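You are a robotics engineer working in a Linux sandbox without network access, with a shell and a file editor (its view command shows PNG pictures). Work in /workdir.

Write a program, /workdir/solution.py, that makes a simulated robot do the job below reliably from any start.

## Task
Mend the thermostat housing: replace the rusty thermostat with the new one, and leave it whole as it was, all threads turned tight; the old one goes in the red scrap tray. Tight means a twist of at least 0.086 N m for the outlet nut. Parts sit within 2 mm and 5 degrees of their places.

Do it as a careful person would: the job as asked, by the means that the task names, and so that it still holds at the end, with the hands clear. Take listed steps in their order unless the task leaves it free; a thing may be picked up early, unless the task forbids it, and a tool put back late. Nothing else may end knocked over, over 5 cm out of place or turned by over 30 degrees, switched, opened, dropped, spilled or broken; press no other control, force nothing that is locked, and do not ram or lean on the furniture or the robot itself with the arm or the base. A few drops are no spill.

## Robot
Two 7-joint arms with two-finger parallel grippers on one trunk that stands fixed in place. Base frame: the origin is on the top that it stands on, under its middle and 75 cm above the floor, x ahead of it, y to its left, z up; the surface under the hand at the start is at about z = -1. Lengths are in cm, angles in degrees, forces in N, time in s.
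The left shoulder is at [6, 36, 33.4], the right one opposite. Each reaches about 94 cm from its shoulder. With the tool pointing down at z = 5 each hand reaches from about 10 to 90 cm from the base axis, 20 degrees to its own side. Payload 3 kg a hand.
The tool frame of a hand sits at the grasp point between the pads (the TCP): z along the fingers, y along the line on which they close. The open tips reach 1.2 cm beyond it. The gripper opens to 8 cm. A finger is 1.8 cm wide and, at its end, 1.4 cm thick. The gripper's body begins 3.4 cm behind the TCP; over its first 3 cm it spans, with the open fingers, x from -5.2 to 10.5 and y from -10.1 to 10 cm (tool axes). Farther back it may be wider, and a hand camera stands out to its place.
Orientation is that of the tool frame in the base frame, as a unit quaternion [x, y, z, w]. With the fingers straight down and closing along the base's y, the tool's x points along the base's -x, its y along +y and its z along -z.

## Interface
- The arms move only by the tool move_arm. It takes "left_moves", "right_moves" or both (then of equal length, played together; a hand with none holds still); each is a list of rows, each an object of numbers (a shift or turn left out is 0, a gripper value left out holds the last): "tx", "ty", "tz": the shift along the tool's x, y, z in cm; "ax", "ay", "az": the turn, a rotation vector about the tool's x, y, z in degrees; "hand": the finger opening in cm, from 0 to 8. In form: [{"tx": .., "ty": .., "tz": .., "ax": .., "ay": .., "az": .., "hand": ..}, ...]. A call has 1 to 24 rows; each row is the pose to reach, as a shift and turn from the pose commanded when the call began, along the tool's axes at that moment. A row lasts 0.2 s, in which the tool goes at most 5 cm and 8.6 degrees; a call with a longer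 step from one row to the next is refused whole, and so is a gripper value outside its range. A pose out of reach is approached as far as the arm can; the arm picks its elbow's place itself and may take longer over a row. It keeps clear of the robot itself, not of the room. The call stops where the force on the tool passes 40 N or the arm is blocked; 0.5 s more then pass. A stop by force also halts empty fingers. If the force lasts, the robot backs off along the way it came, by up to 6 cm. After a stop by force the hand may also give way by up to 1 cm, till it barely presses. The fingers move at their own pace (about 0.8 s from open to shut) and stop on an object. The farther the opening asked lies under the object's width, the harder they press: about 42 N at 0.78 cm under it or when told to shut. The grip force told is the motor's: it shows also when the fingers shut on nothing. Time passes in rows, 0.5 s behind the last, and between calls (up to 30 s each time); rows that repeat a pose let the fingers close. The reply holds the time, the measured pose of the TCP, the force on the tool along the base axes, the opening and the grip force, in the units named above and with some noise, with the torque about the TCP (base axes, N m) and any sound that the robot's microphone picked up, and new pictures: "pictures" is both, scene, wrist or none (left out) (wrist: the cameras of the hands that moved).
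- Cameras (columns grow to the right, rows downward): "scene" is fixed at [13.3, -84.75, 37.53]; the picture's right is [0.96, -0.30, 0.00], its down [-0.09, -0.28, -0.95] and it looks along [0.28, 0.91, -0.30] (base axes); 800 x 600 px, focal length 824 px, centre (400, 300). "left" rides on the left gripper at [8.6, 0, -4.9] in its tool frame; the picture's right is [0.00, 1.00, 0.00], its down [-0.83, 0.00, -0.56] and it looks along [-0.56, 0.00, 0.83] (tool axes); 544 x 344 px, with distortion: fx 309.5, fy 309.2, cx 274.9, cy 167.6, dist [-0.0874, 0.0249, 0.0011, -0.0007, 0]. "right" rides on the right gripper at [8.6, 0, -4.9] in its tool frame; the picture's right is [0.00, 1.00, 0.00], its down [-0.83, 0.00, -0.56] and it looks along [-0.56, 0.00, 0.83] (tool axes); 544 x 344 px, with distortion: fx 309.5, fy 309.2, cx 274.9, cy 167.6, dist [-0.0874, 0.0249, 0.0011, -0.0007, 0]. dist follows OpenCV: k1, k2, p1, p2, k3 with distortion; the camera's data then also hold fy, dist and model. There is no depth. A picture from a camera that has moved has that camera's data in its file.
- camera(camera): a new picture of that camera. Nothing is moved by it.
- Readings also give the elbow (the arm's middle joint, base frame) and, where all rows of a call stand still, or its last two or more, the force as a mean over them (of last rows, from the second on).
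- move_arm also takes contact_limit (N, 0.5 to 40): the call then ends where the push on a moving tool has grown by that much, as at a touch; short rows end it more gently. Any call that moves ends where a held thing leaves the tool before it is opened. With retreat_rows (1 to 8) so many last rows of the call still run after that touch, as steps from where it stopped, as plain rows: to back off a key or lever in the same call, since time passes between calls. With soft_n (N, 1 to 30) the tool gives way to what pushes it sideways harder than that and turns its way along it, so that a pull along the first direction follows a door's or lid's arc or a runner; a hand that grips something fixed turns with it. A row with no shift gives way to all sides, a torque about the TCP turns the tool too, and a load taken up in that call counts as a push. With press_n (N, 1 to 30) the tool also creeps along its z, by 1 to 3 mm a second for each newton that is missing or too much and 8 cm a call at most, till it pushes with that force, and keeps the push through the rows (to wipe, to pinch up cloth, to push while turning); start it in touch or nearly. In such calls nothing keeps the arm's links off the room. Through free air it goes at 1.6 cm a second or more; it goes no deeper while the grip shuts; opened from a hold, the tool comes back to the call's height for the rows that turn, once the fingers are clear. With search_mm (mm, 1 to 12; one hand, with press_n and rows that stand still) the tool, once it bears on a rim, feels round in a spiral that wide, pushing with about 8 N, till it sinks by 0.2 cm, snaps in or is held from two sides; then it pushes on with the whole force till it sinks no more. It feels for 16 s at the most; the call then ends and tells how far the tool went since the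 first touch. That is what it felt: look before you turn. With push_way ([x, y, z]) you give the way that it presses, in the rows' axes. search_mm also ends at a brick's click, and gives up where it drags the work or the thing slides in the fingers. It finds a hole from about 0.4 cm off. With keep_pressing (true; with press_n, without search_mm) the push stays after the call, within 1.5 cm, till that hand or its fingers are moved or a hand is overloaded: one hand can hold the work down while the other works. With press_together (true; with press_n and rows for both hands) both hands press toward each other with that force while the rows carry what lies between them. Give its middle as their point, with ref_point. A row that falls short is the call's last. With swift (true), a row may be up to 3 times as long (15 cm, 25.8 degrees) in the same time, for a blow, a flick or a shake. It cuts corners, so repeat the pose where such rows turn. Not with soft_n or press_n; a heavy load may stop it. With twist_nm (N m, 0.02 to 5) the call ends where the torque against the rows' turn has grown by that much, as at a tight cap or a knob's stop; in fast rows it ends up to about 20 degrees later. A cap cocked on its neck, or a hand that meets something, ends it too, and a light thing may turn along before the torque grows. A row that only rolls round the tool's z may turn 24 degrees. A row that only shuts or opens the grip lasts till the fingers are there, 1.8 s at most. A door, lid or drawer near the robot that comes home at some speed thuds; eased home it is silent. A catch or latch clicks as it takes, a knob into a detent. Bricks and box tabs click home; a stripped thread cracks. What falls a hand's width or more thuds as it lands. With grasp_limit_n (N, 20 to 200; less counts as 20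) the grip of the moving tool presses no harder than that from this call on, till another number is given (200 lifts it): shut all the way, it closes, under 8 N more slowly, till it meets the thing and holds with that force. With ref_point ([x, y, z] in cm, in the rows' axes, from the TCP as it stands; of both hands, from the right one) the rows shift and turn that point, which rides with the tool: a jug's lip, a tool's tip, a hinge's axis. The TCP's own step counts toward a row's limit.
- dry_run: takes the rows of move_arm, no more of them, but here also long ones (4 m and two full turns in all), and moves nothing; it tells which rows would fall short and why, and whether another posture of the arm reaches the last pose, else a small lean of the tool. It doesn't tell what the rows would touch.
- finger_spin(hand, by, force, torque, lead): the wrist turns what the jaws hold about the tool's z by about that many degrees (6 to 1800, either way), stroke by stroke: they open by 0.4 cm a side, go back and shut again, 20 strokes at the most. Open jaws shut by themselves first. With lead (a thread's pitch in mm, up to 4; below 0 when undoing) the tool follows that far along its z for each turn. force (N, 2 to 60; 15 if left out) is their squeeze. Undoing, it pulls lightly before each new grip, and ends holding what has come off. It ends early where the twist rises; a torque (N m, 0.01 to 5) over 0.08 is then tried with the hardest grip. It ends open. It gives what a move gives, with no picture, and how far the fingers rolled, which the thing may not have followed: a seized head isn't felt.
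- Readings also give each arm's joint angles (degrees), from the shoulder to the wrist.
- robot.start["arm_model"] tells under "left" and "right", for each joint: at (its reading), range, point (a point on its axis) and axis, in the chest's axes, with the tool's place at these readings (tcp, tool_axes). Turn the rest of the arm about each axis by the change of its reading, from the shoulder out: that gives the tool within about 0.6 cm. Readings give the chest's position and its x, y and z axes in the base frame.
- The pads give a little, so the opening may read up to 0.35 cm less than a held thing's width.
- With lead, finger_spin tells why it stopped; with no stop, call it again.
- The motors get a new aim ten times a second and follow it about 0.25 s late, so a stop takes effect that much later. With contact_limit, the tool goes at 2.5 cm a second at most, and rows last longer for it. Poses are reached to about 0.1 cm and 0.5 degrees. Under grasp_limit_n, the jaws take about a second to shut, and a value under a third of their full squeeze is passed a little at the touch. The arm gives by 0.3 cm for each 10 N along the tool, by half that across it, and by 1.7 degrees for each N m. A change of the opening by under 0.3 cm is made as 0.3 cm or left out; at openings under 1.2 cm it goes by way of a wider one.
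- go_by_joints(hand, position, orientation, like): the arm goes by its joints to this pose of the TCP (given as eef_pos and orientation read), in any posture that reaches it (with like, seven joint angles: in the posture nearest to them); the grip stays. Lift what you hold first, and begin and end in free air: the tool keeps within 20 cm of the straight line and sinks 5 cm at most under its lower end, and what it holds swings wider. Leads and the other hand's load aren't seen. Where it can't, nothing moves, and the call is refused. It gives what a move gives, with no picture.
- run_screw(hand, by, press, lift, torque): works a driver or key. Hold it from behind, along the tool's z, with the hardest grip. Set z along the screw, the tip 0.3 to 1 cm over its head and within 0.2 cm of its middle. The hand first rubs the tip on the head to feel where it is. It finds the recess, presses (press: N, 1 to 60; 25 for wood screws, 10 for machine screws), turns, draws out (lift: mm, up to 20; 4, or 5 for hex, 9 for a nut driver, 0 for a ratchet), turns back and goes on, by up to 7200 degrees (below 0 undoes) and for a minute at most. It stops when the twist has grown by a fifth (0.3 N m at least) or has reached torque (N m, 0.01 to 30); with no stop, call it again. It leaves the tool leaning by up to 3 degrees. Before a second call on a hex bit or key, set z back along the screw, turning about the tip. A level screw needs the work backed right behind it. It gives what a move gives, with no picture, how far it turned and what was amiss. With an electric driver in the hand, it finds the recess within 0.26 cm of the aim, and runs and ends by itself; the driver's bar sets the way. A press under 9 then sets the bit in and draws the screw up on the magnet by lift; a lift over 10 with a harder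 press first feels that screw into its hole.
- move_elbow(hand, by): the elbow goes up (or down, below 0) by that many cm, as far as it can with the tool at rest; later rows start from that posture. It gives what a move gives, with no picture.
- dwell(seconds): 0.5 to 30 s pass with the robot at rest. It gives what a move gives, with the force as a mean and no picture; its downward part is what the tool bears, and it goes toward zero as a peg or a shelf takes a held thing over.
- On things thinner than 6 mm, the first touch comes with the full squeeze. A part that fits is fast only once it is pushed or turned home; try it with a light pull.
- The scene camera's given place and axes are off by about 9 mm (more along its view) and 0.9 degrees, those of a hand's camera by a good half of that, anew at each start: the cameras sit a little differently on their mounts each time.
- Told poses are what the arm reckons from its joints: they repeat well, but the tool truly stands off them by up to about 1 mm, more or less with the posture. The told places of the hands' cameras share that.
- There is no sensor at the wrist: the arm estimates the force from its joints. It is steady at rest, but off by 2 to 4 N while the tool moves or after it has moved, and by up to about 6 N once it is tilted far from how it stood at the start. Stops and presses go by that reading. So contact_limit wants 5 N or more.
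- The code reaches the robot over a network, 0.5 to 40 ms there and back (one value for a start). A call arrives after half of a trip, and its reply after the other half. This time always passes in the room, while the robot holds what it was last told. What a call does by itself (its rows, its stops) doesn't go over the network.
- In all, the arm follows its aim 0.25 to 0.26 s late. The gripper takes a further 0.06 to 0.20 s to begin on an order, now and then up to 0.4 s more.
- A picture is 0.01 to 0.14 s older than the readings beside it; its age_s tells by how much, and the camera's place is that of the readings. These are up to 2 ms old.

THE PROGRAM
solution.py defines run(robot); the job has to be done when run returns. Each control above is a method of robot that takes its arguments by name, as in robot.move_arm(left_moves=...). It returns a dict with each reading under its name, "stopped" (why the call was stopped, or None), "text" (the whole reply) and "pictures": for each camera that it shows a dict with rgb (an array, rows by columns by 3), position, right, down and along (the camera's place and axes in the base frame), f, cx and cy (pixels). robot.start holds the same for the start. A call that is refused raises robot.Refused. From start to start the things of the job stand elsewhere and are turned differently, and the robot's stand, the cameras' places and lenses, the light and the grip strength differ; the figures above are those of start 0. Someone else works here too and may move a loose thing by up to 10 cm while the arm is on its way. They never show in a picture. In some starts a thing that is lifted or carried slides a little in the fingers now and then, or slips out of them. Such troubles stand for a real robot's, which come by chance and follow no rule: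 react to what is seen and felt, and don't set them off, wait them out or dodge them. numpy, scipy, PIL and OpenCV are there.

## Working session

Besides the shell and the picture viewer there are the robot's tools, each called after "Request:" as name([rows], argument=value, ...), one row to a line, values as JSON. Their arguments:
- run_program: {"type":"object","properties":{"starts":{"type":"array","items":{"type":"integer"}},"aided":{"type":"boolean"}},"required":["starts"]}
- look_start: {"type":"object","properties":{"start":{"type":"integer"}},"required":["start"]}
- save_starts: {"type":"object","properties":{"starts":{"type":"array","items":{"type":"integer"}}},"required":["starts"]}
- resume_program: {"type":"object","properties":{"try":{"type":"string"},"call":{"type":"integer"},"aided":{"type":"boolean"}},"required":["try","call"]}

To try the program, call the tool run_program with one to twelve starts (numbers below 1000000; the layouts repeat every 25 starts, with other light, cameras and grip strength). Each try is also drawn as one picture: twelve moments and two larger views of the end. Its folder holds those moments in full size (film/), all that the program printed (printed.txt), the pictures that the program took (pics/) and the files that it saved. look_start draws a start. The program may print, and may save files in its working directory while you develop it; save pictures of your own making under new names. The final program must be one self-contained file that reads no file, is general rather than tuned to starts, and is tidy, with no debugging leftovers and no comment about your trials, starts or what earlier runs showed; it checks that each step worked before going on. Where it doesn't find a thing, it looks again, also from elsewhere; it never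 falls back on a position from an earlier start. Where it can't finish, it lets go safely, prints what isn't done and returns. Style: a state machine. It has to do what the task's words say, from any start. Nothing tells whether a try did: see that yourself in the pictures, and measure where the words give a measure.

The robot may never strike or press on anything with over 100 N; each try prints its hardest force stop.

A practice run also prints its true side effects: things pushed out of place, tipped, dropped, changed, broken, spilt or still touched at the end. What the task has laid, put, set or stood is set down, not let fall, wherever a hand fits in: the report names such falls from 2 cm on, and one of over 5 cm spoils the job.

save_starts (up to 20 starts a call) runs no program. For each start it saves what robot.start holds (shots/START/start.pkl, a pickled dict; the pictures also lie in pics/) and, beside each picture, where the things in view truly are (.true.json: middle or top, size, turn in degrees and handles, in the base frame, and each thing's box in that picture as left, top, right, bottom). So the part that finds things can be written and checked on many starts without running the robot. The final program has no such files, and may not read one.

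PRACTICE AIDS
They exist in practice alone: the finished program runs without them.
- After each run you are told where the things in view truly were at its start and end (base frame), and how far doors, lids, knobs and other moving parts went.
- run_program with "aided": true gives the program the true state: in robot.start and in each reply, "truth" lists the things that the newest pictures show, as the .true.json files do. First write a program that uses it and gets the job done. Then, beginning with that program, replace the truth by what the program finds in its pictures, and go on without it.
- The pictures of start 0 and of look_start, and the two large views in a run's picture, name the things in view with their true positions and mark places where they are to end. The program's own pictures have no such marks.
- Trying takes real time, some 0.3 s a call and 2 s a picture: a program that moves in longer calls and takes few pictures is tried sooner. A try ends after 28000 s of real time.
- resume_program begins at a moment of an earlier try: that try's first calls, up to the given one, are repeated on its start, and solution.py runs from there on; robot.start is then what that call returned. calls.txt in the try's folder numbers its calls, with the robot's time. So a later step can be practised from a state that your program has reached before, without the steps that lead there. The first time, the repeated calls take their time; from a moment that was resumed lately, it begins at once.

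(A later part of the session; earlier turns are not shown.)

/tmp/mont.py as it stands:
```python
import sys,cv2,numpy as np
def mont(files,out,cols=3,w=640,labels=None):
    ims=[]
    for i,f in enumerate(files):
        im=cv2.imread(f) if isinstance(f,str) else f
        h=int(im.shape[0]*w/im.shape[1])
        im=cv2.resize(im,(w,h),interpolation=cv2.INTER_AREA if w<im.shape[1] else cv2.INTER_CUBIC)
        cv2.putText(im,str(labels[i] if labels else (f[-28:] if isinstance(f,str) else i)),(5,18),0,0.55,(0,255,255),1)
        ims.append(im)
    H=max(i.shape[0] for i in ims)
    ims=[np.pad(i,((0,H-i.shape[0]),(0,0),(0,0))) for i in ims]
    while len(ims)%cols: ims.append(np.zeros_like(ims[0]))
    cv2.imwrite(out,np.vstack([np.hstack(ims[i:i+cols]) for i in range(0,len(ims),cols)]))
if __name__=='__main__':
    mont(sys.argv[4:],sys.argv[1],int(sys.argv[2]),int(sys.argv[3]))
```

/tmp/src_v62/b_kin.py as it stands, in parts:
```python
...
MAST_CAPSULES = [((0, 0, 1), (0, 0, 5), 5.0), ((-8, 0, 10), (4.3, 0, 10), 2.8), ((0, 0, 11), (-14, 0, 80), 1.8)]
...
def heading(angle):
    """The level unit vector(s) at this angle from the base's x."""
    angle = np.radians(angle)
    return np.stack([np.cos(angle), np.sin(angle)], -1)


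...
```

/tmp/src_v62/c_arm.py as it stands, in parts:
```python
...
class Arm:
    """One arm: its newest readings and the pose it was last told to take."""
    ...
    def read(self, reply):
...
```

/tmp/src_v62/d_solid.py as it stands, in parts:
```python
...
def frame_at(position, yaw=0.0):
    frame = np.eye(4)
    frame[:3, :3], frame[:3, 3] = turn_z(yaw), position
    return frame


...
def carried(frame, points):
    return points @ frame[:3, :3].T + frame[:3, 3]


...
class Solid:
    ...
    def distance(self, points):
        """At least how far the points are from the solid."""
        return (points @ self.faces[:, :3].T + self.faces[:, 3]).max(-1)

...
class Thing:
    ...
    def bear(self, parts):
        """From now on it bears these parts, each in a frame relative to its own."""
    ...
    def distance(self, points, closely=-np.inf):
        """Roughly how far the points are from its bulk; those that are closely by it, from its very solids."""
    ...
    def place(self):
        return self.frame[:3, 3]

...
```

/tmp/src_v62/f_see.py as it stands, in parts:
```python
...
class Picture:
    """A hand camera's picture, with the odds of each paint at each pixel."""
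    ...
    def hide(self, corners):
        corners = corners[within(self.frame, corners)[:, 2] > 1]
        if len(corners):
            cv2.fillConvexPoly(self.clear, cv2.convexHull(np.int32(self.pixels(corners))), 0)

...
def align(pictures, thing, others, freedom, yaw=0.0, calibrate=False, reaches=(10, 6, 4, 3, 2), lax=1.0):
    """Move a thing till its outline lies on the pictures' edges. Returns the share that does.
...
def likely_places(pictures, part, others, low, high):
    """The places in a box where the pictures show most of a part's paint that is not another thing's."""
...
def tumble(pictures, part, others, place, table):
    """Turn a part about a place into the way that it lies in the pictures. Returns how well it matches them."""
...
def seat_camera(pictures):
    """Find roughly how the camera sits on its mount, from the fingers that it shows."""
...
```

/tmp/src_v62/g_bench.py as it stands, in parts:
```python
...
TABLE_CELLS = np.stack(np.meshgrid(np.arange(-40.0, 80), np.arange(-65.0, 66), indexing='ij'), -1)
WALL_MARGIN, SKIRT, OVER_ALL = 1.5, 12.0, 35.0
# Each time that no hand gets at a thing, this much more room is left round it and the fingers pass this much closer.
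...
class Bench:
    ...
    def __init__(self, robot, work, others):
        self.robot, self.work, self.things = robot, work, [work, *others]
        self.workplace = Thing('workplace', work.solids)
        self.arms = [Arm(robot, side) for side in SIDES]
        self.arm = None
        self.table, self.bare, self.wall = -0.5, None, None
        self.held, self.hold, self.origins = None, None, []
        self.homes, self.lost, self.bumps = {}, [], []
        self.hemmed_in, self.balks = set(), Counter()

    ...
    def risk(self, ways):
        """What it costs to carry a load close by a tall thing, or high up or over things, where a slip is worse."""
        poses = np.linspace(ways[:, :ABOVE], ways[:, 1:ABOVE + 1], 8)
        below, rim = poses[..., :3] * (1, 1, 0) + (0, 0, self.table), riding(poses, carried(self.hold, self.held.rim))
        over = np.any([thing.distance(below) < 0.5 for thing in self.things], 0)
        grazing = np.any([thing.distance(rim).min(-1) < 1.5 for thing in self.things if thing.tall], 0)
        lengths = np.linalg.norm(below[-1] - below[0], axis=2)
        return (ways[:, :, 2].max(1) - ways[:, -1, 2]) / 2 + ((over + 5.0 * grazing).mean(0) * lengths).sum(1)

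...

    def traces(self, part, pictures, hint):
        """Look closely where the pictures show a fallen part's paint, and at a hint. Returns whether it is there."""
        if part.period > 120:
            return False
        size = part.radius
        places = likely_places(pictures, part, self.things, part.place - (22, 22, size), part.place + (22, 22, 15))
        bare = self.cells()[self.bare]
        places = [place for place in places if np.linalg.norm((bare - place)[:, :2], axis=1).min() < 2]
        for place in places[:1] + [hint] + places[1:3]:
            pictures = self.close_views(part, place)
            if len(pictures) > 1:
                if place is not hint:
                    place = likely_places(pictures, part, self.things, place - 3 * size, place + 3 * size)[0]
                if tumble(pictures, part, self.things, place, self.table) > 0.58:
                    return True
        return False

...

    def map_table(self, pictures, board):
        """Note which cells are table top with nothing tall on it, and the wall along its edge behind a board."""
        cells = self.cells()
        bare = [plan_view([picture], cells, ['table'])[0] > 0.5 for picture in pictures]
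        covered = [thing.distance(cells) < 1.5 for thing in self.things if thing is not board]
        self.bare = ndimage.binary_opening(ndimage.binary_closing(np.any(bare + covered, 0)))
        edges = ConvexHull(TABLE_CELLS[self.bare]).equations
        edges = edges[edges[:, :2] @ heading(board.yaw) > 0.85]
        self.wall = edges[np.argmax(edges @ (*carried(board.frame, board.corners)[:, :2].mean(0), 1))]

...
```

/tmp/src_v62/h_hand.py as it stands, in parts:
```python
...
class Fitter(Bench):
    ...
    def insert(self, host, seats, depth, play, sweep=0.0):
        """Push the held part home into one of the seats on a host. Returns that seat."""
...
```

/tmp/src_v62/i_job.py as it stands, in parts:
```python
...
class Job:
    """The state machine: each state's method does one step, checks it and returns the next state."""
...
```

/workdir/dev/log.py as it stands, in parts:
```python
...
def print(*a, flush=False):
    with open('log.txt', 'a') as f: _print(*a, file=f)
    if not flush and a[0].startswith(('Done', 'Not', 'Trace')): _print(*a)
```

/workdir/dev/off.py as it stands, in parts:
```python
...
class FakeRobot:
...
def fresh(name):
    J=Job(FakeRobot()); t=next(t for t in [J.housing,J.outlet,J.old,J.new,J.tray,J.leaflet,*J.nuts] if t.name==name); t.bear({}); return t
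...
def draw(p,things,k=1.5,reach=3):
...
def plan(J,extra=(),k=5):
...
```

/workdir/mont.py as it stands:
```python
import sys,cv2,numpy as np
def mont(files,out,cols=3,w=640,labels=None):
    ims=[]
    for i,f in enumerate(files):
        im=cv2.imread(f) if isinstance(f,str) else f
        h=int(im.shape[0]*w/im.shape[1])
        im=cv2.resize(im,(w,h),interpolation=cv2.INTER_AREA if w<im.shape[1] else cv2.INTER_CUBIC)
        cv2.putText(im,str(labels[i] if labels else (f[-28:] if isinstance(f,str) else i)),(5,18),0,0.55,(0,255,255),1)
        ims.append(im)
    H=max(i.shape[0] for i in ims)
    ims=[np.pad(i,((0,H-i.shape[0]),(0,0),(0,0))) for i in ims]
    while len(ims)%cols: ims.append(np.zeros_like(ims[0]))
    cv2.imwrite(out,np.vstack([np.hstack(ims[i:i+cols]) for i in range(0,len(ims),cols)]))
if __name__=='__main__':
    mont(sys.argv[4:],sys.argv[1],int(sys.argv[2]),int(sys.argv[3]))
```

View /workdir/view/m3023.png

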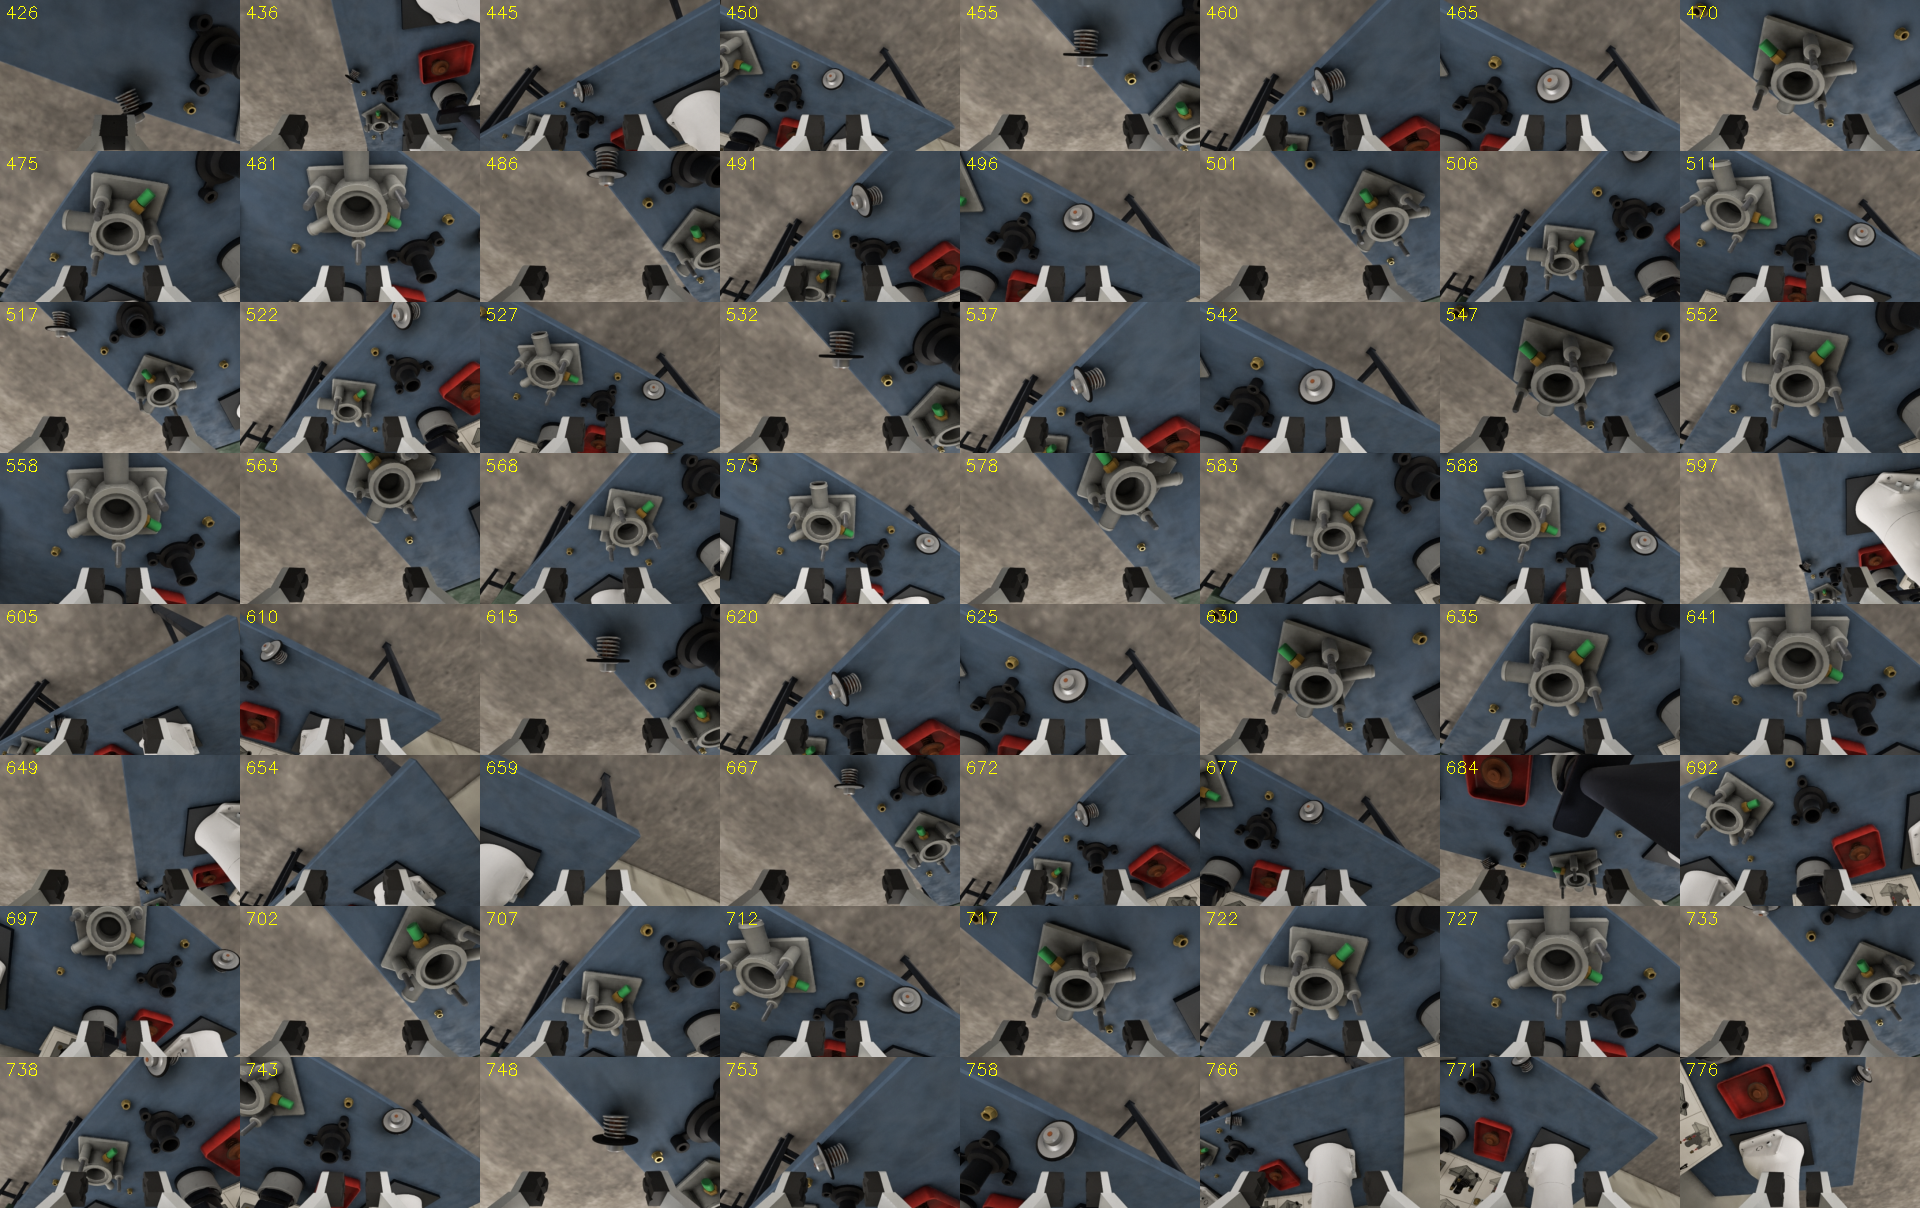

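```bash
cd /workdir && export OMP_NUM_THREADS=1 OPENBLAS_NUM_THREADS=1 && cat > dev/raw.py <<'E'
exec(open('/workdir/dev/off.py').read())
CAM=np.eye(4); CAM[:3,3]=(8.6,0,-4.9); CAM[:3,:3]=np.column_stack([(0,1,0),(-.8271,0,-.5621),(-.5621,0,.8271)])
def raw(run,n,arm,gap):
    f=f'/workdir/runs/{run}/{n:03d}_{arm.side}'
    shot=json.load(open(f+'.json')); shot['rgb']=cv2.imread(f+'.png')[...,::-1]
    told=frame_at(shot['position']); told[:3,:3]=np.column_stack([shot['right'],shot['down'],shot['along']])
    arm.frame,arm.gap=told@np.linalg.inv(CAM),gap
    return Picture(shot,arm,MAST_CAPSULES)
def three(run,ns,arm): return [raw(run,n,arm,g) for n,g in zip(ns,(7,4,1.5))]
E
cat > /tmp/t1.py <<'E'
exec(open('/workdir/dev/raw.py').read())
R='062_start3023'
arm=Arm(FakeRobot(),'right')
P=three(R,(470,475,481),arm); seat_camera(P); P=three(R,(470,475,481),arm)
H=fresh('housing'); H.frame=frame_at((26.1,10.4,3.2),211)@frame_at((.63,.43,-4.2))
print(align(P,H,[],(1,1,1,0,0,5),calibrate=True,reaches=(16,10,6,4,3,2,2)),H.place,arm.mount)
table=H.place[2]
O=fresh('outlet'); O.frame=frame_at((20.5,-4.9,table),120)@frame_at((-1.25,0,0))
pickle.dump((arm.mount,H.frame,O.frame),open('/tmp/m3023.pkl','wb'))
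ims=[]
for ns in ((455,460,465),(532,537,542),(615,620,625),(748,753,758)):
    P=three(R,ns,arm); T=fresh('new thermostat'); place=np.array([31.6,-14.1,1.2]); size=T.radius
    pl=likely_places(P,T,[H,O],place-3*size,place+3*size)
    s=tumble(P,T,[H,O],pl[0],table)
    print(ns,pl[:2],s,carried(T.frame,np.array([0,0,2.08])),T.lean,[round(align([p],T,[H,O],(0,)*6,reaches=[2]),2) for p in P])
    ims+=[draw(p,[T],2)[100:500,300:800] for p in P]
mont(ims,'view/t.png',6,320,['']*12)
E
python /tmp/t1.py; python - <<'E'
import glob,sys,re,json
sys.path.insert(0,'.')
from mont import mont
d='runs/062_start3023'
n=lambda f:int(re.findall(r'(\d+)_[a-z]+.png',f)[0])
p=sorted(glob.glob(d+'/pics/*.png'),key=n)
for f in p[66:86]: print(f[-14:],json.load(open(f[:-3]+'json'))['position'])
E
```

```text
s/345_left.png [27.85, 16.51, 14.12]
s/356_left.png [28.19, 16.46, 12.71]
s/358_left.png [28.17, 16.49, 16.72]
s/362_left.png [1.48, -8.37, 20.34]
s/364_left.png [0.92, -7.87, 11.64]
s/369_left.png [0.97, -7.87, 14.54]
s/370_left.png [0.97, -7.87, 14.54]
/384_right.png [-2.18, 22.22, 19.3]
/386_right.png [-3.12, 22.43, 14.4]
/392_right.png [-3.04, 22.4, 13.04]
/394_right.png [-3.02, 22.35, 14.04]
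/399_right.png [25.9, -17.18, 20.38]
/402_right.png [25.86, -17.09, 13.63]
/407_right.png [25.78, -17.17, 16.49]
/411_right.png [22.24, -19.65, 12.63]
/413_right.png [22.2, -19.69, 11.87]
/420_right.png [22.39, -19.63, 10.55]
/422_right.png [22.34, -19.63, 11.58]
/426_right.png [22.32, -19.62, 16.98]
/436_right.png [25.09, -38.93, 35.81]Traceback (most recent call last):
  File "/tmp/t1.py", line 4, in <module>
    P=three(R,(470,475,481),arm); seat_camera(P); P=three(R,(470,475,481),arm)
  File "<string>", line 9, in three
  File "<string>", line 5, in raw
FileNotFoundError: [Errno 2] No such file or directory: '/workdir/runs/062_start3023/470_right.json'
```

View /workdir/view/t.png

```text
The path /workdir/view/t.png does not exist. Please provide a valid path.
```

```bash
cd /workdir && export OMP_NUM_THREADS=1 OPENBLAS_NUM_THREADS=1 && sed -i "s,{run}/{n:03d},{run}/pics/{n:03d}," dev/raw.py && python /tmp/t1.py
```

```text
0.7995642701525054 [25.81  9.74 -1.  ] [0.44 0.36 0.26 0.   0.   0.  ]
(455, 460, 465) [[ 36.81 -16.78  -3.45]
 [ 36.81 -10.37  -3.94]] 0.0967741935483871 [ 36.86 -16.64   1.02] 151.12611069548043 [np.float64(0.0), np.float64(0.11), np.float64(0.21)]
(532, 537, 542) [[ 36.81 -16.28  -3.45]
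 [ 36.81 -10.37  -3.45]] 0.05791505791505792 [ 37.26 -16.99   1.55] 111.11522356312041 [np.float64(0.0), np.float64(0.19), np.float64(0.03)]
(615, 620, 625) [[ 36.81 -17.27  -3.45]
 [ 36.81 -10.37  -3.94]] 0.08962264150943396 [ 36.92 -17.17   1.04] 147.37614803017055 [np.float64(0.0), np.float64(0.1), np.float64(0.19)]
(748, 753, 758) [[ 36.81 -17.27  -2.96]
 [ 33.36 -13.82   2.96]] 0.0933852140077821 [ 37.52 -17.75   0.82] 153.50091805020458 [np.float64(0.0), np.float64(0.09), np.float64(0.15)]
```

View /workdir/view/t.png

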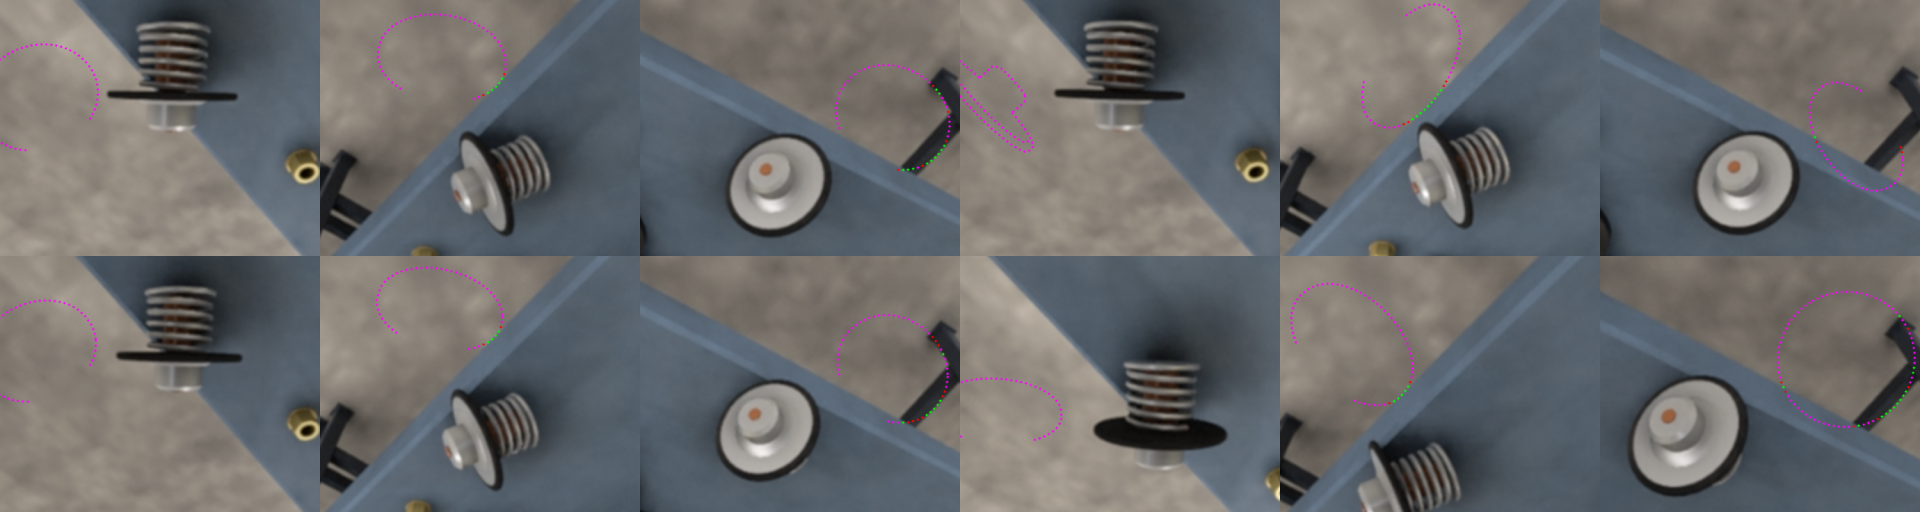

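```bash
cd /workdir && export OMP_NUM_THREADS=1 OPENBLAS_NUM_THREADS=1 && diff -r src /tmp/src_v62 && python - <<'E'
def sub(path, old, new):
    s = open(path).read()
    assert s.count(old) == 1, (path, old, s.count(old))
    open(path, 'w').write(s.replace(old, new))
g = 'src/g_bench.py'
sub(g, "self.table, self.bare, self.wall = -0.5, None, None", "self.table, self.bare, self.edges, self.wall = -0.5, None, None, None")
sub(g, "WALL_MARGIN, SKIRT, OVER_ALL = 1.5, 12.0, 35.0", "WALL_MARGIN, EDGE_MARGIN, SKIRT, OVER_ALL = 1.5, 6.0, 12.0, 35.0")
sub(g, '''        edges = ConvexHull(TABLE_CELLS[self.bare]).equations
        edges = edges[edges[:, :2] @ heading(board.yaw) > 0.85]
''', '''        self.edges = ConvexHull(TABLE_CELLS[self.bare]).equations
        edges = self.edges[self.edges[:, :2] @ heading(board.yaw) > 0.85]
''')
sub(g, '''    def map_table(self, pictures, board):
''', '''    def overhang(self, points):
        """How far the points lie beyond each of the table's edges."""
        return points[..., :2] @ self.edges[:, :2].T + self.edges[:, 2]

    def map_table(self, pictures, board):
''')
sub(g, '''    def traces(self, part, pictures, hint):
''', '''    def sightings(self, part, pictures, low, high):
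        """The places in a box over the table where pictures show a part's paint; the floor may have the same."""
        cells = self.cells()
        for picture, beyond in product(pictures, np.moveaxis(self.overhang(cells) > -0.5, 2, 0)):
            picture.hide(cells[beyond])
        places = likely_places(pictures, part, self.things, low, high)
        return [place for place in places if np.linalg.norm((cells[self.bare] - place)[:, :2], axis=1).min() < 2]

    def traces(self, part, pictures, hint):
''')
sub(g, '''        places = likely_places(pictures, part, self.things, part.place - (22, 22, size), part.place + (22, 22, 15))
        bare = self.cells()[self.bare]
        places = [place for place in places if np.linalg.norm((bare - place)[:, :2], axis=1).min() < 2]
''', '''        places = self.sightings(part, pictures, part.place - (22, 22, size), part.place + (22, 22, 15))
''')
sub(g, "place = likely_places(pictures, part, self.things, place - 3 * size, place + 3 * size)[0]",
 "place = next(iter(self.sightings(part, pictures, place - 3 * size, place + 3 * size)), place)")
sub(g, '''        """What it costs to carry a load close by a tall thing, or high up or over things, where a slip is worse."""
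''', '''        """What it costs to carry a load close by a tall thing, or high up, over things or near the table's edge."""
''')
sub(g, '''        over = np.any([thing.distance(below) < 0.5 for thing in self.things], 0)
''', '''        over = np.any([thing.distance(below) < 0.5 for thing in self.things], 0)
        over |= self.overhang(below).max(-1) > -EDGE_MARGIN
''')
E
awk 'length>120' src/*.py; cat dev/sim.py dev/batch.sh
```

```text
# planning-only simulator: sim.py mode drops first last [-v]
import os
exec(open('/workdir/dev/off.py').read().replace('/workdir/src', os.environ.get('SRC', '/workdir/src')))
import functools, traceback
cv2.setNumThreads(1)
BASES = pickle.load(open('/workdir/dev/bases.pkl', 'rb'))
class W: pass
def say(*a):
    W.log.append(' '.join(str(round(float(x), 1) if isinstance(x, float) else x) for x in a))
    if W.verbose: _print(W.log[-1], flush=True)
_print = print
def print(*a): say(*a)
def put(a, q):
    T = link_frames(q, a.side)[7]; a.joints = np.array(q, float); a.frame = T; a.position = T[:3, 3]; a.axes = T[:3, :3]
RESTS = {'nut': [(0, .75), (98, .15), (180, .1)], 'outlet': [(0, .8), (114, .2)], 'housing': [(0, 1)], 't': [(0, .5), (65, .4), (143, .1)]}
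if os.environ.get('LYING'): RESTS['nut'] = [(0, .0), (98, .6), (180, .4)]
def posed(part, xy, lean, way, roll):
    f = frame_at((*xy, 0), way) @ nudge([0, 0, 0, 0, np.radians(lean), 0]) @ frame_at(0, roll)
    f[2, 3] = W.b.table - carried(f, part.corners)[:, 2].min(); return f
def clear_of(part, frame, others, m=0.1):
    t = Thing('x', part.solids, frame)
    return all(o.distance(carried(frame, t.corners), 3).min() > m and t.distance(carried(o.frame, o.corners), 3).min() > m for o in others)
def land(part, frame, gentle=False):
    R = RESTS.get(part.name, RESTS['t']); rng = W.rng; lean0 = np.degrees(np.arccos(np.clip(frame[2, 2], -1, 1)))
    others = [t for t in W.b.things if t is not part]
    for k in range(400):
        lean = R[rng.choice(len(R), p=[p for _, p in R])][0]; way = rng.uniform(0, 360)
        if gentle: lean, way = (0 if lean0 < TIPPING else min([l for l, _ in R[1:]] or [0], key=lambda l: abs(l - lean0))), bearing(frame[:, 2])
        roll = {'nut': 30, 'outlet': 60}.get(part.name, 0) if lean else bearing(frame[:, 0]) - way + rng.normal() * 5
        f = posed(part, frame[:2, 3] + rng.normal(size=2) * ((0.1 if gentle else 1.0) + 0.05 * k), lean, way, roll)
        if clear_of(part, f, others): break
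    W.true[part] = f; say('LANDS', part.name, f[:3, 3], lean, 'gaps', [(o.name[:3], round(float(o.distance(carried(f, part.corners), 3).min()), 1)) for o in others if o.distance(carried(f, part.corners), 3).min() < 5])
def play(a, poses, openings=None, **k):
    poses = np.array(poses); b = W.b; stop = None
    if b.held and W.rows is not None and np.linalg.norm(poses[-1, :2] - a.pose[:2]) > 2:
        if W.rows <= len(poses): poses, stop = poses[:W.rows], 'left the tool'
        W.rows = None if stop else W.rows - len(poses)
    track, short = roll_out(a.joints, np.vstack([poses, poses[-1:], poses[-1:]])[None], a.side)
    put(a, track[0, -1])
    if openings: a.gap = openings[-1] or (b.held.grip.width if b.held and b.held not in W.true else W.width if not b.held else 0)
    if stop:
        W.drops -= 1; a.gap = 0; land(b.held, a.frame @ b.hold)
    if not stop and not a.stands_at(poses[-1], 1.5, 4.0): stop = 'fell short'
    if stop: a.adopt(); return stop
    a.pose = poses[-1]; a.aim = a.pose[:3], tool_axes(a.pose)
Arm.play = play
Arm.reaches = lambda a, path: roll_out(a.joints, np.array(subdivide([turned(a.pose, 360 * round((path[0][3] - a.pose[3]) / 360)), *path], 6, 15))[None], a.side)[1].max() < 1.5
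def take_posture(a, q): put(a, q); a.adopt()
Arm.take_posture = take_posture
Fitter.is_threaded = lambda a, h: W.b.held is not None
Arm.settle = lambda a, pose, tol: a.move(pose)
def spin_nut(arm, flats): arm.move(turned(arm.pose, 30), turned(arm.pose, -30), raised(arm.pose, flats * PITCH / 6), turn=20)
def wrench_nut(arm, a, b): return 0.2 if b < a else None
def align(*a, **k): return 1.0
class Pic:
    def __init__(s, arm): s.arm = arm; s.centre = (arm.frame @ (8.6, 0, -4.9, 1))[:3]; s.along = arm.axes @ (-.56, 0, .83)
    def has(s, p): d = p - s.centre; return d @ s.along / np.linalg.norm(d) > 0.84
def _look(b, arm=None):
    if b.held: b.held.frame = b.arm.frame @ b.hold
    return Pic(arm or b.arm)
Bench.look = _look
def _sees(b, t, *pics):
    f = W.true.get(t, t.frame)
    if not any(p.has(f[:3, 3] + (0, 0, h)) for p in pics for h in (0, 3, 6)): return False
    if np.degrees(np.arccos(np.clip(f[:3, 2] @ t.frame[:3, 2], -1, 1))) > 12: return False
    t.frame = f; W.true.pop(t, 0); return True
Bench.sees = _sees
def likely_places(pics, part, others, low, high):
    c = carried(W.true[part], part.corners.mean(0))
    return np.array([c if (c > low).all() and (c < high).all() and any(p.has(c) for p in pics) else (low + high) / 2])
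def tumble(pics, part, others, place, table):
    if np.linalg.norm(carried(W.true[part], part.corners.mean(0)) - place) > 2: return 0
    part.frame = W.true.pop(part); return 1
Fitter.check_bare = lambda *a: None
Fitter.sits = lambda *a: True
Fitter.finds_seated = lambda *a: False
Job.is_scrapped = lambda j: True
def wrapm(cls, name, before=None, after=None):
    f = getattr(cls, name)
    @functools.wraps(f)
    def g(*a, **k):
        if before: before(*a, **k)
        r = f(*a, **k)
        if after: after(r, *a, **k)
        return r
    setattr(cls, name, g)
def _g0(b, part): W.width = part.grip.width; W.grasps += 1
def _g1(r, b, part):
    W.rows = int(W.rng.uniform(1, 20)) if W.drops > 0 and W.rng.random() < W.p else None
    say('  grasp', part.name)
wrapm(Fitter, 'grasp', _g0, _g1)
def _lose(r, b, part, why):
    if W.missed is part: land(part, part.frame, True)
def _miss(r, b, part):
    W.missed = None
    if part not in W.true: W.true[part], W.missed = part.frame, part
wrapm(Bench, 'miss', after=_miss)
wrapm(Bench, 'lose', after=_lose)
_rt = Bench.rate
def _rate(b, arm, *a, **k):
    W.depth += 1; r = _rt(b, arm, *a, **k); W.depth -= 1
    if not W.depth: W.cost.append(f'{arm.side[0]}{r[0].min():.0f}'); W.rated.append(r)
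    return r
Bench.rate = _rate
def _tv(b, way, *a):
    c = min(cs[i] for cs, ws in W.rated if ws.shape[1:] == way.shape for i in np.nonzero((ws == way).all((1, 2)))[0])
    W.worst = max(W.worst, c); W.hard += c > 30
    say('  go', b.arm.side, way[ABOVE + 1].round(), f'c={c:.0f} top={way[:, 2].max():.0f}', *W.cost); W.cost = []
wrapm(Bench, 'travel', _tv)
_ap = Bench.approach
def _ap2(b, *a, **k):
    W.rated = []
    try: return _ap(b, *a, **k)
    except OutOfReach: say('  oor', sys._getframe(1).f_code.co_name, *W.cost); W.cost = []; raise
Bench.approach = _ap2
wrapm(Bench, 'take_up', lambda b, arm: say('  take_up', arm.side))
def _st(s):
    def before(j):
        say(s.name); W.states.append(s.name); W.cks.append(pickle.dumps((j, W.true, s.name)))
        if len(W.states) > 90: raise SystemError
    return before
for _s in State:
    if hasattr(Job, _s.name.lower()) and _s.name != 'CHOOSE': wrapm(Job, _s.name.lower(), _st(_s))
def make(seed, mode):
    rng = np.random.default_rng(seed); keys = sorted(BASES); B = BASES[keys[seed % len(keys)]]
    J = Job(FakeRobot()); b = J.bench; T = [J.housing, J.tray, J.leaflet, J.new]
    b.table, b.bare, b.wall = B['table'], B['bare'].copy(), B['wall'].copy()
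    for t, f in zip(T, B['frames']): t.frame = f
    for t, (s0, a0, s1, a1) in zip(T, [(.3, 1, 2.5, 30), (.4, 1, 2.5, 8), (.6, 1, .6, 1), (.3, 0, 4, 0)]):
        s, a = (s1, a1) if mode == 'wide' else (s0, a0)
        for _ in range(200):
            f = frame_at(t.place + (*rng.normal(size=2) * s, 0), t.yaw + rng.normal() * a); p = f[:2, 3]
            if mode != 'wide' or (clear_of(t, f, [o for o in T if o is not t], 2.5) and np.linalg.norm(p) > (20 if t is J.housing else 13)
                                  and np.hypot(p[0] - 6, abs(p[1]) - 36) > 16.5): t.frame = f; break
    return J, rng
def simulate(seed, mode, drops, verbose=False):
    J, W.rng = make(seed, mode); W.J, W.b = J, J.bench
    W.true, W.rows, W.width, W.drops, W.p, W.log, W.verbose = {}, None, 0, drops, .6 if os.environ.get('LYING') else .3, [], verbose
    W.depth, W.cost, W.worst, W.hard, W.states, W.grasps, W.cks, W.rated = 0, [], 0, 0, [], 0, [], []
    t0 = time.process_time()
    try: J.work(State.CALIBRATE)
    except SystemError: say('Not done: endless')
    except Exception: say('Not done: ' + traceback.format_exc()[-600:])
    ok = W.log[-1].startswith('Done')
    tr = Counter(l for l in W.log if ': ' in l and l.split(':')[0].isupper() and not any(w in l for w in ('left the tool', 'slipped', 'askew')))
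    _print(seed, f'L{sorted(BASES)[seed % len(BASES)]}', 'OK' if ok else 'FAIL', f'g{W.grasps} d{drops - W.drops} worst {W.worst:.0f} hard {W.hard} cpu {time.process_time() - t0:.0f}', *[f'[{v}x {k}]' for k, v in tr.items()], W.log[-1] if 'Error' in W.log[-1] or 'endless' in W.log[-1] else '', flush=True)
    os.makedirs('/tmp/sim', exist_ok=True); name = f'/tmp/sim/{mode}{drops}_{seed}'
    open(name + '.txt', 'w').write('\n'.join(W.log) + '\n')
    if tr or not ok: pickle.dump(W.cks, open(name + '.pkl', 'wb'))
def state(name, k):
    J, W.true, s = pickle.loads(pickle.load(open(f'/tmp/sim/{name}.pkl', 'rb'))[k]); W.J, W.b = J, J.bench
    W.rows, W.width, W.drops, W.p, W.log, W.verbose, W.rng = None, 0, 0, 0, [], True, np.random.default_rng(0)
    W.depth, W.cost, W.worst, W.hard, W.states, W.grasps, W.cks, W.rated = 0, [], 0, 0, [], 0, [], []
    return J, s
if __name__ == '__main__' and len(sys.argv) > 3:
    a = [x for x in sys.argv[3:] if x != '-v']
    for seed in ([int(x) for x in a[0].split(',')] if len(a) == 1 else range(*map(int, a))): simulate(seed, sys.argv[1], int(sys.argv[2]), '-v' in sys.argv)
#!/bin/bash
# batch.sh mode drops first last
cd /workdir; export OMP_NUM_THREADS=1 OPENBLAS_NUM_THREADS=1
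export SRC=/tmp/src_snap_$$; cp -r src $SRC
python dev/sim.py $1 $2 $3 $4 2 > /tmp/b_$$_0 2>&1 &
python dev/sim.py $1 $2 $(($3+1)) $4 2 > /tmp/b_$$_1 2>&1; wait
sort -n /tmp/b_$$_[01] > /tmp/res_$1$2.txt; rm -r $SRC
grep "FAIL\|\[" /tmp/res_$1$2.txt | cut -c1-200 | sed 's/no hand gets there/oor/g'
awk '{n++; ok+=$3=="OK"; g+=substr($4,2); d+=substr($5,2); w+=$7; h+=$9; c+=$11} END{print "'$1$2'", ok"/"n, "grasps", g/n, "drops", d/n, "worst", w/n, "hard", h/n, "cpu", c/n}' /tmp/res_$1$2.txt
```

```bash
cd /workdir && export OMP_NUM_THREADS=1 OPENBLAS_NUM_THREADS=1 && sed -i "s/^def wrench_nut(arm, a, b): return 0.2 if b < a else None/def wrench_nut(arm, a): return 0.2 if a[-1] < a[0] else None/; s/^    b.table, b.bare, b.wall = B\['table'\], B\['bare'\].copy(), B\['wall'\].copy()/&; b.edges = ConvexHull(TABLE_CELLS[b.bare]).equations/" dev/sim.py && cat > /tmp/t2.py <<'E'
exec(open('/workdir/dev/raw.py').read())
BASES=pickle.load(open('dev/bases.pkl','rb'))
def job(k):
    B=BASES[k]; J=Job(FakeRobot()); b=J.bench
    b.table,b.bare,b.wall=B['table'],B['bare'].copy(),B['wall']; b.edges=ConvexHull(TABLE_CELLS[b.bare]).equations
    for t,f in zip([J.housing,J.tray,J.leaflet,J.new],B['frames']): t.frame=f
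    b.arm=b.arms[1]; return J
ims=[]
for k in sorted(BASES):
    J=job(k); b=J.bench; o=b.overhang(b.cells()).max(-1)
    ims.append(plan(J,b.cells()[(abs(o)<.5)|(abs(o+6)<.3)][::2]))
mont(ims,'view/hulls.png',6,300,sorted(BASES))
R='062_start3023'
J=job(23); b=J.bench; arm=b.arm; arm.mount,hf,of=pickle.load(open('/tmp/m3023.pkl','rb'))
J.housing.bear({}); J.housing.frame=hf; J.outlet.frame=of; b.things=[J.housing,J.tray,J.leaflet,J.outlet]; b.table=hf[2,3]
T=J.new; ims=[]
for ns,g in (((436,445,450),(29,-14)),((517,522,527),(30,0))):
    P=three(R,ns,arm); g=np.array([*g,b.table]); print(ns,b.sightings(T,P,g-(22,22,2.7),g+(22,22,15))[:3])
for ns in ((455,460,465),(532,537,542),(615,620,625),(748,753,758)):
    P=three(R,ns,arm); place=np.array([31.6,-14.1,1.2]); size=T.radius
    pl=b.sightings(T,P,place-3*size,place+3*size)
    s=tumble(P,T,b.things,pl[0],b.table)
    print(ns,pl[:2],s,carried(T.frame,np.array([0,0,2.08])),T.lean)
    if len(ims)<6: ims+=[np.uint8(draw(p,[T],1)*(0.4+0.6*p.clear[...,None])) for p in P]
mont(ims,'view/t.png',3,544,['']*12)
E
python /tmp/t2.py
```

```text
(436, 445, 450) [array([ 33.13, -13.82,   2.7 ]), array([35.1 ,  2.94, -2.23]), array([34.61, -6.92, -2.23])]
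(517, 522, 527) [array([ 32.15, -13.62,   1.72]), array([34.62, -5.24, -1.73]), array([36.1 , -8.2 ,  7.63])]
(455, 460, 465) [array([ 32.87, -13.82,   2.47]), array([34.84, -8.4 , -1.97])] 0.9048991354466859 [ 31.61 -14.1    1.28] 65.49724568808223
(532, 537, 542) [array([ 32.87, -13.82,   1.97]), array([34.34, -9.88, -2.46])] 0.9 [ 31.59 -14.07   1.26] 65.59233037061452
(615, 620, 625) [array([ 32.87, -13.82,   2.47]), array([34.34, -9.38, -2.46])] 0.8925373134328358 [ 31.59 -14.09   1.26] 65.51724152600843
(748, 753, 758) [array([ 32.37, -13.82,   2.47]), array([ 34.34, -14.81,  -1.97])] 0.8885869565217391 [ 31.6  -14.12   1.3 ] 65.35644399356858
```

View /workdir/view/t.png

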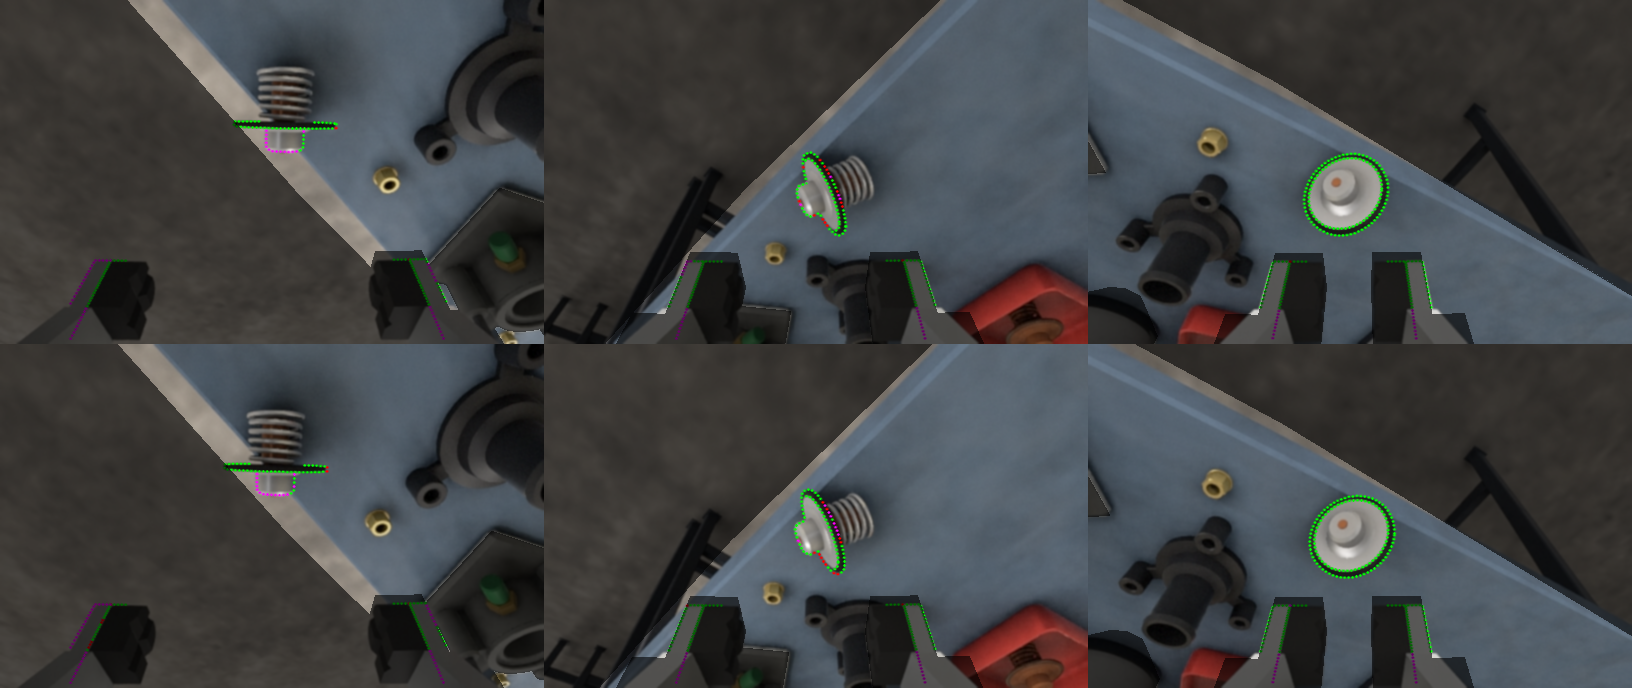

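View /workdir/view/hulls.png

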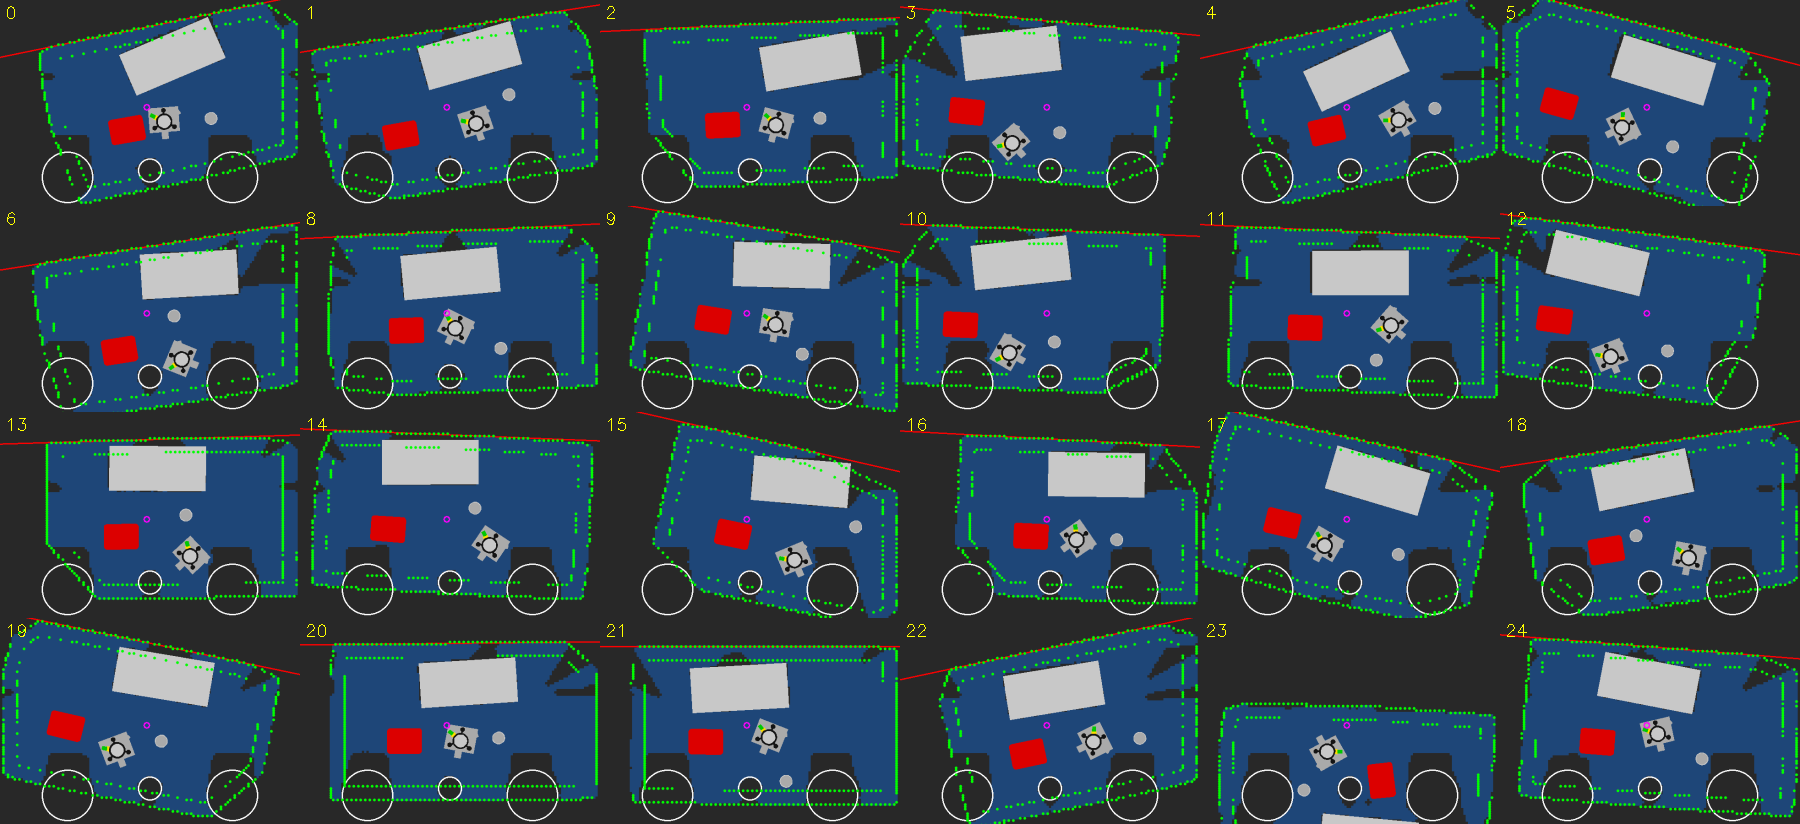

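```bash
cd /workdir && export OMP_NUM_THREADS=1 OPENBLAS_NUM_THREADS=1 && (timeout 540 python dev/sim.py same 0 22,46,70,94,118,142,166,190,2,5,9,11,14,17,20 > /tmp/a1.txt 2>&1 & SRC=/tmp/src_v62 timeout 540 python dev/sim.py same 0 22,46,70,94,118,142,166,190,2,5,9,11,14,17,20 > /tmp/a0.txt 2>&1; wait); paste /tmp/a0.txt /tmp/a1.txt | cut -c1-200
```

```text
22 L23 OK g13 d0 worst 28 hard 0 cpu 18 	22 L23 OK g13 d0 worst 33 hard 1 cpu 18 
46 L23 OK g13 d0 worst 30 hard 0 cpu 19 	46 L23 OK g13 d0 worst 37 hard 1 cpu 18 
70 L23 OK g13 d0 worst 32 hard 1 cpu 18 	70 L23 OK g13 d0 worst 33 hard 1 cpu 17 
94 L23 OK g13 d0 worst 31 hard 1 cpu 17 	94 L23 OK g13 d0 worst 31 hard 1 cpu 18 
118 L23 OK g13 d0 worst 34 hard 1 cpu 17 	118 L23 OK g13 d0 worst 34 hard 1 cpu 17 
142 L23 OK g13 d0 worst 29 hard 0 cpu 17 	142 L23 OK g13 d0 worst 30 hard 0 cpu 16 
166 L23 OK g13 d0 worst 31 hard 1 cpu 18 	166 L23 OK g13 d0 worst 31 hard 2 cpu 18 
190 L23 OK g13 d0 worst 30 hard 0 cpu 18 	190 L23 OK g13 d0 worst 37 hard 1 cpu 18 
2 L2 OK g10 d0 worst 25 hard 0 cpu 10 	2 L2 OK g10 d0 worst 25 hard 0 cpu 9 
5 L5 OK g13 d0 worst 28 hard 0 cpu 20 	5 L5 OK g13 d0 worst 28 hard 0 cpu 20 
9 L10 OK g13 d0 worst 23 hard 0 cpu 20 	9 L10 OK g13 d0 worst 23 hard 0 cpu 20 
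11 L12 OK g14 d0 worst 34 hard 1 cpu 27 	11 L12 OK g14 d0 worst 34 hard 1 cpu 27 
14 L15 OK g13 d0 worst 27 hard 0 cpu 21 	14 L15 OK g13 d0 worst 27 hard 0 cpu 21 
17 L18 OK g12 d0 worst 25 hard 0 cpu 13 	17 L18 OK g12 d0 worst 25 hard 0 cpu 14 
20 L21 OK g11 d0 worst 33 hard 2 cpu 18 	20 L21 OK g11 d0 worst 33 hard 2 cpu 18 
```

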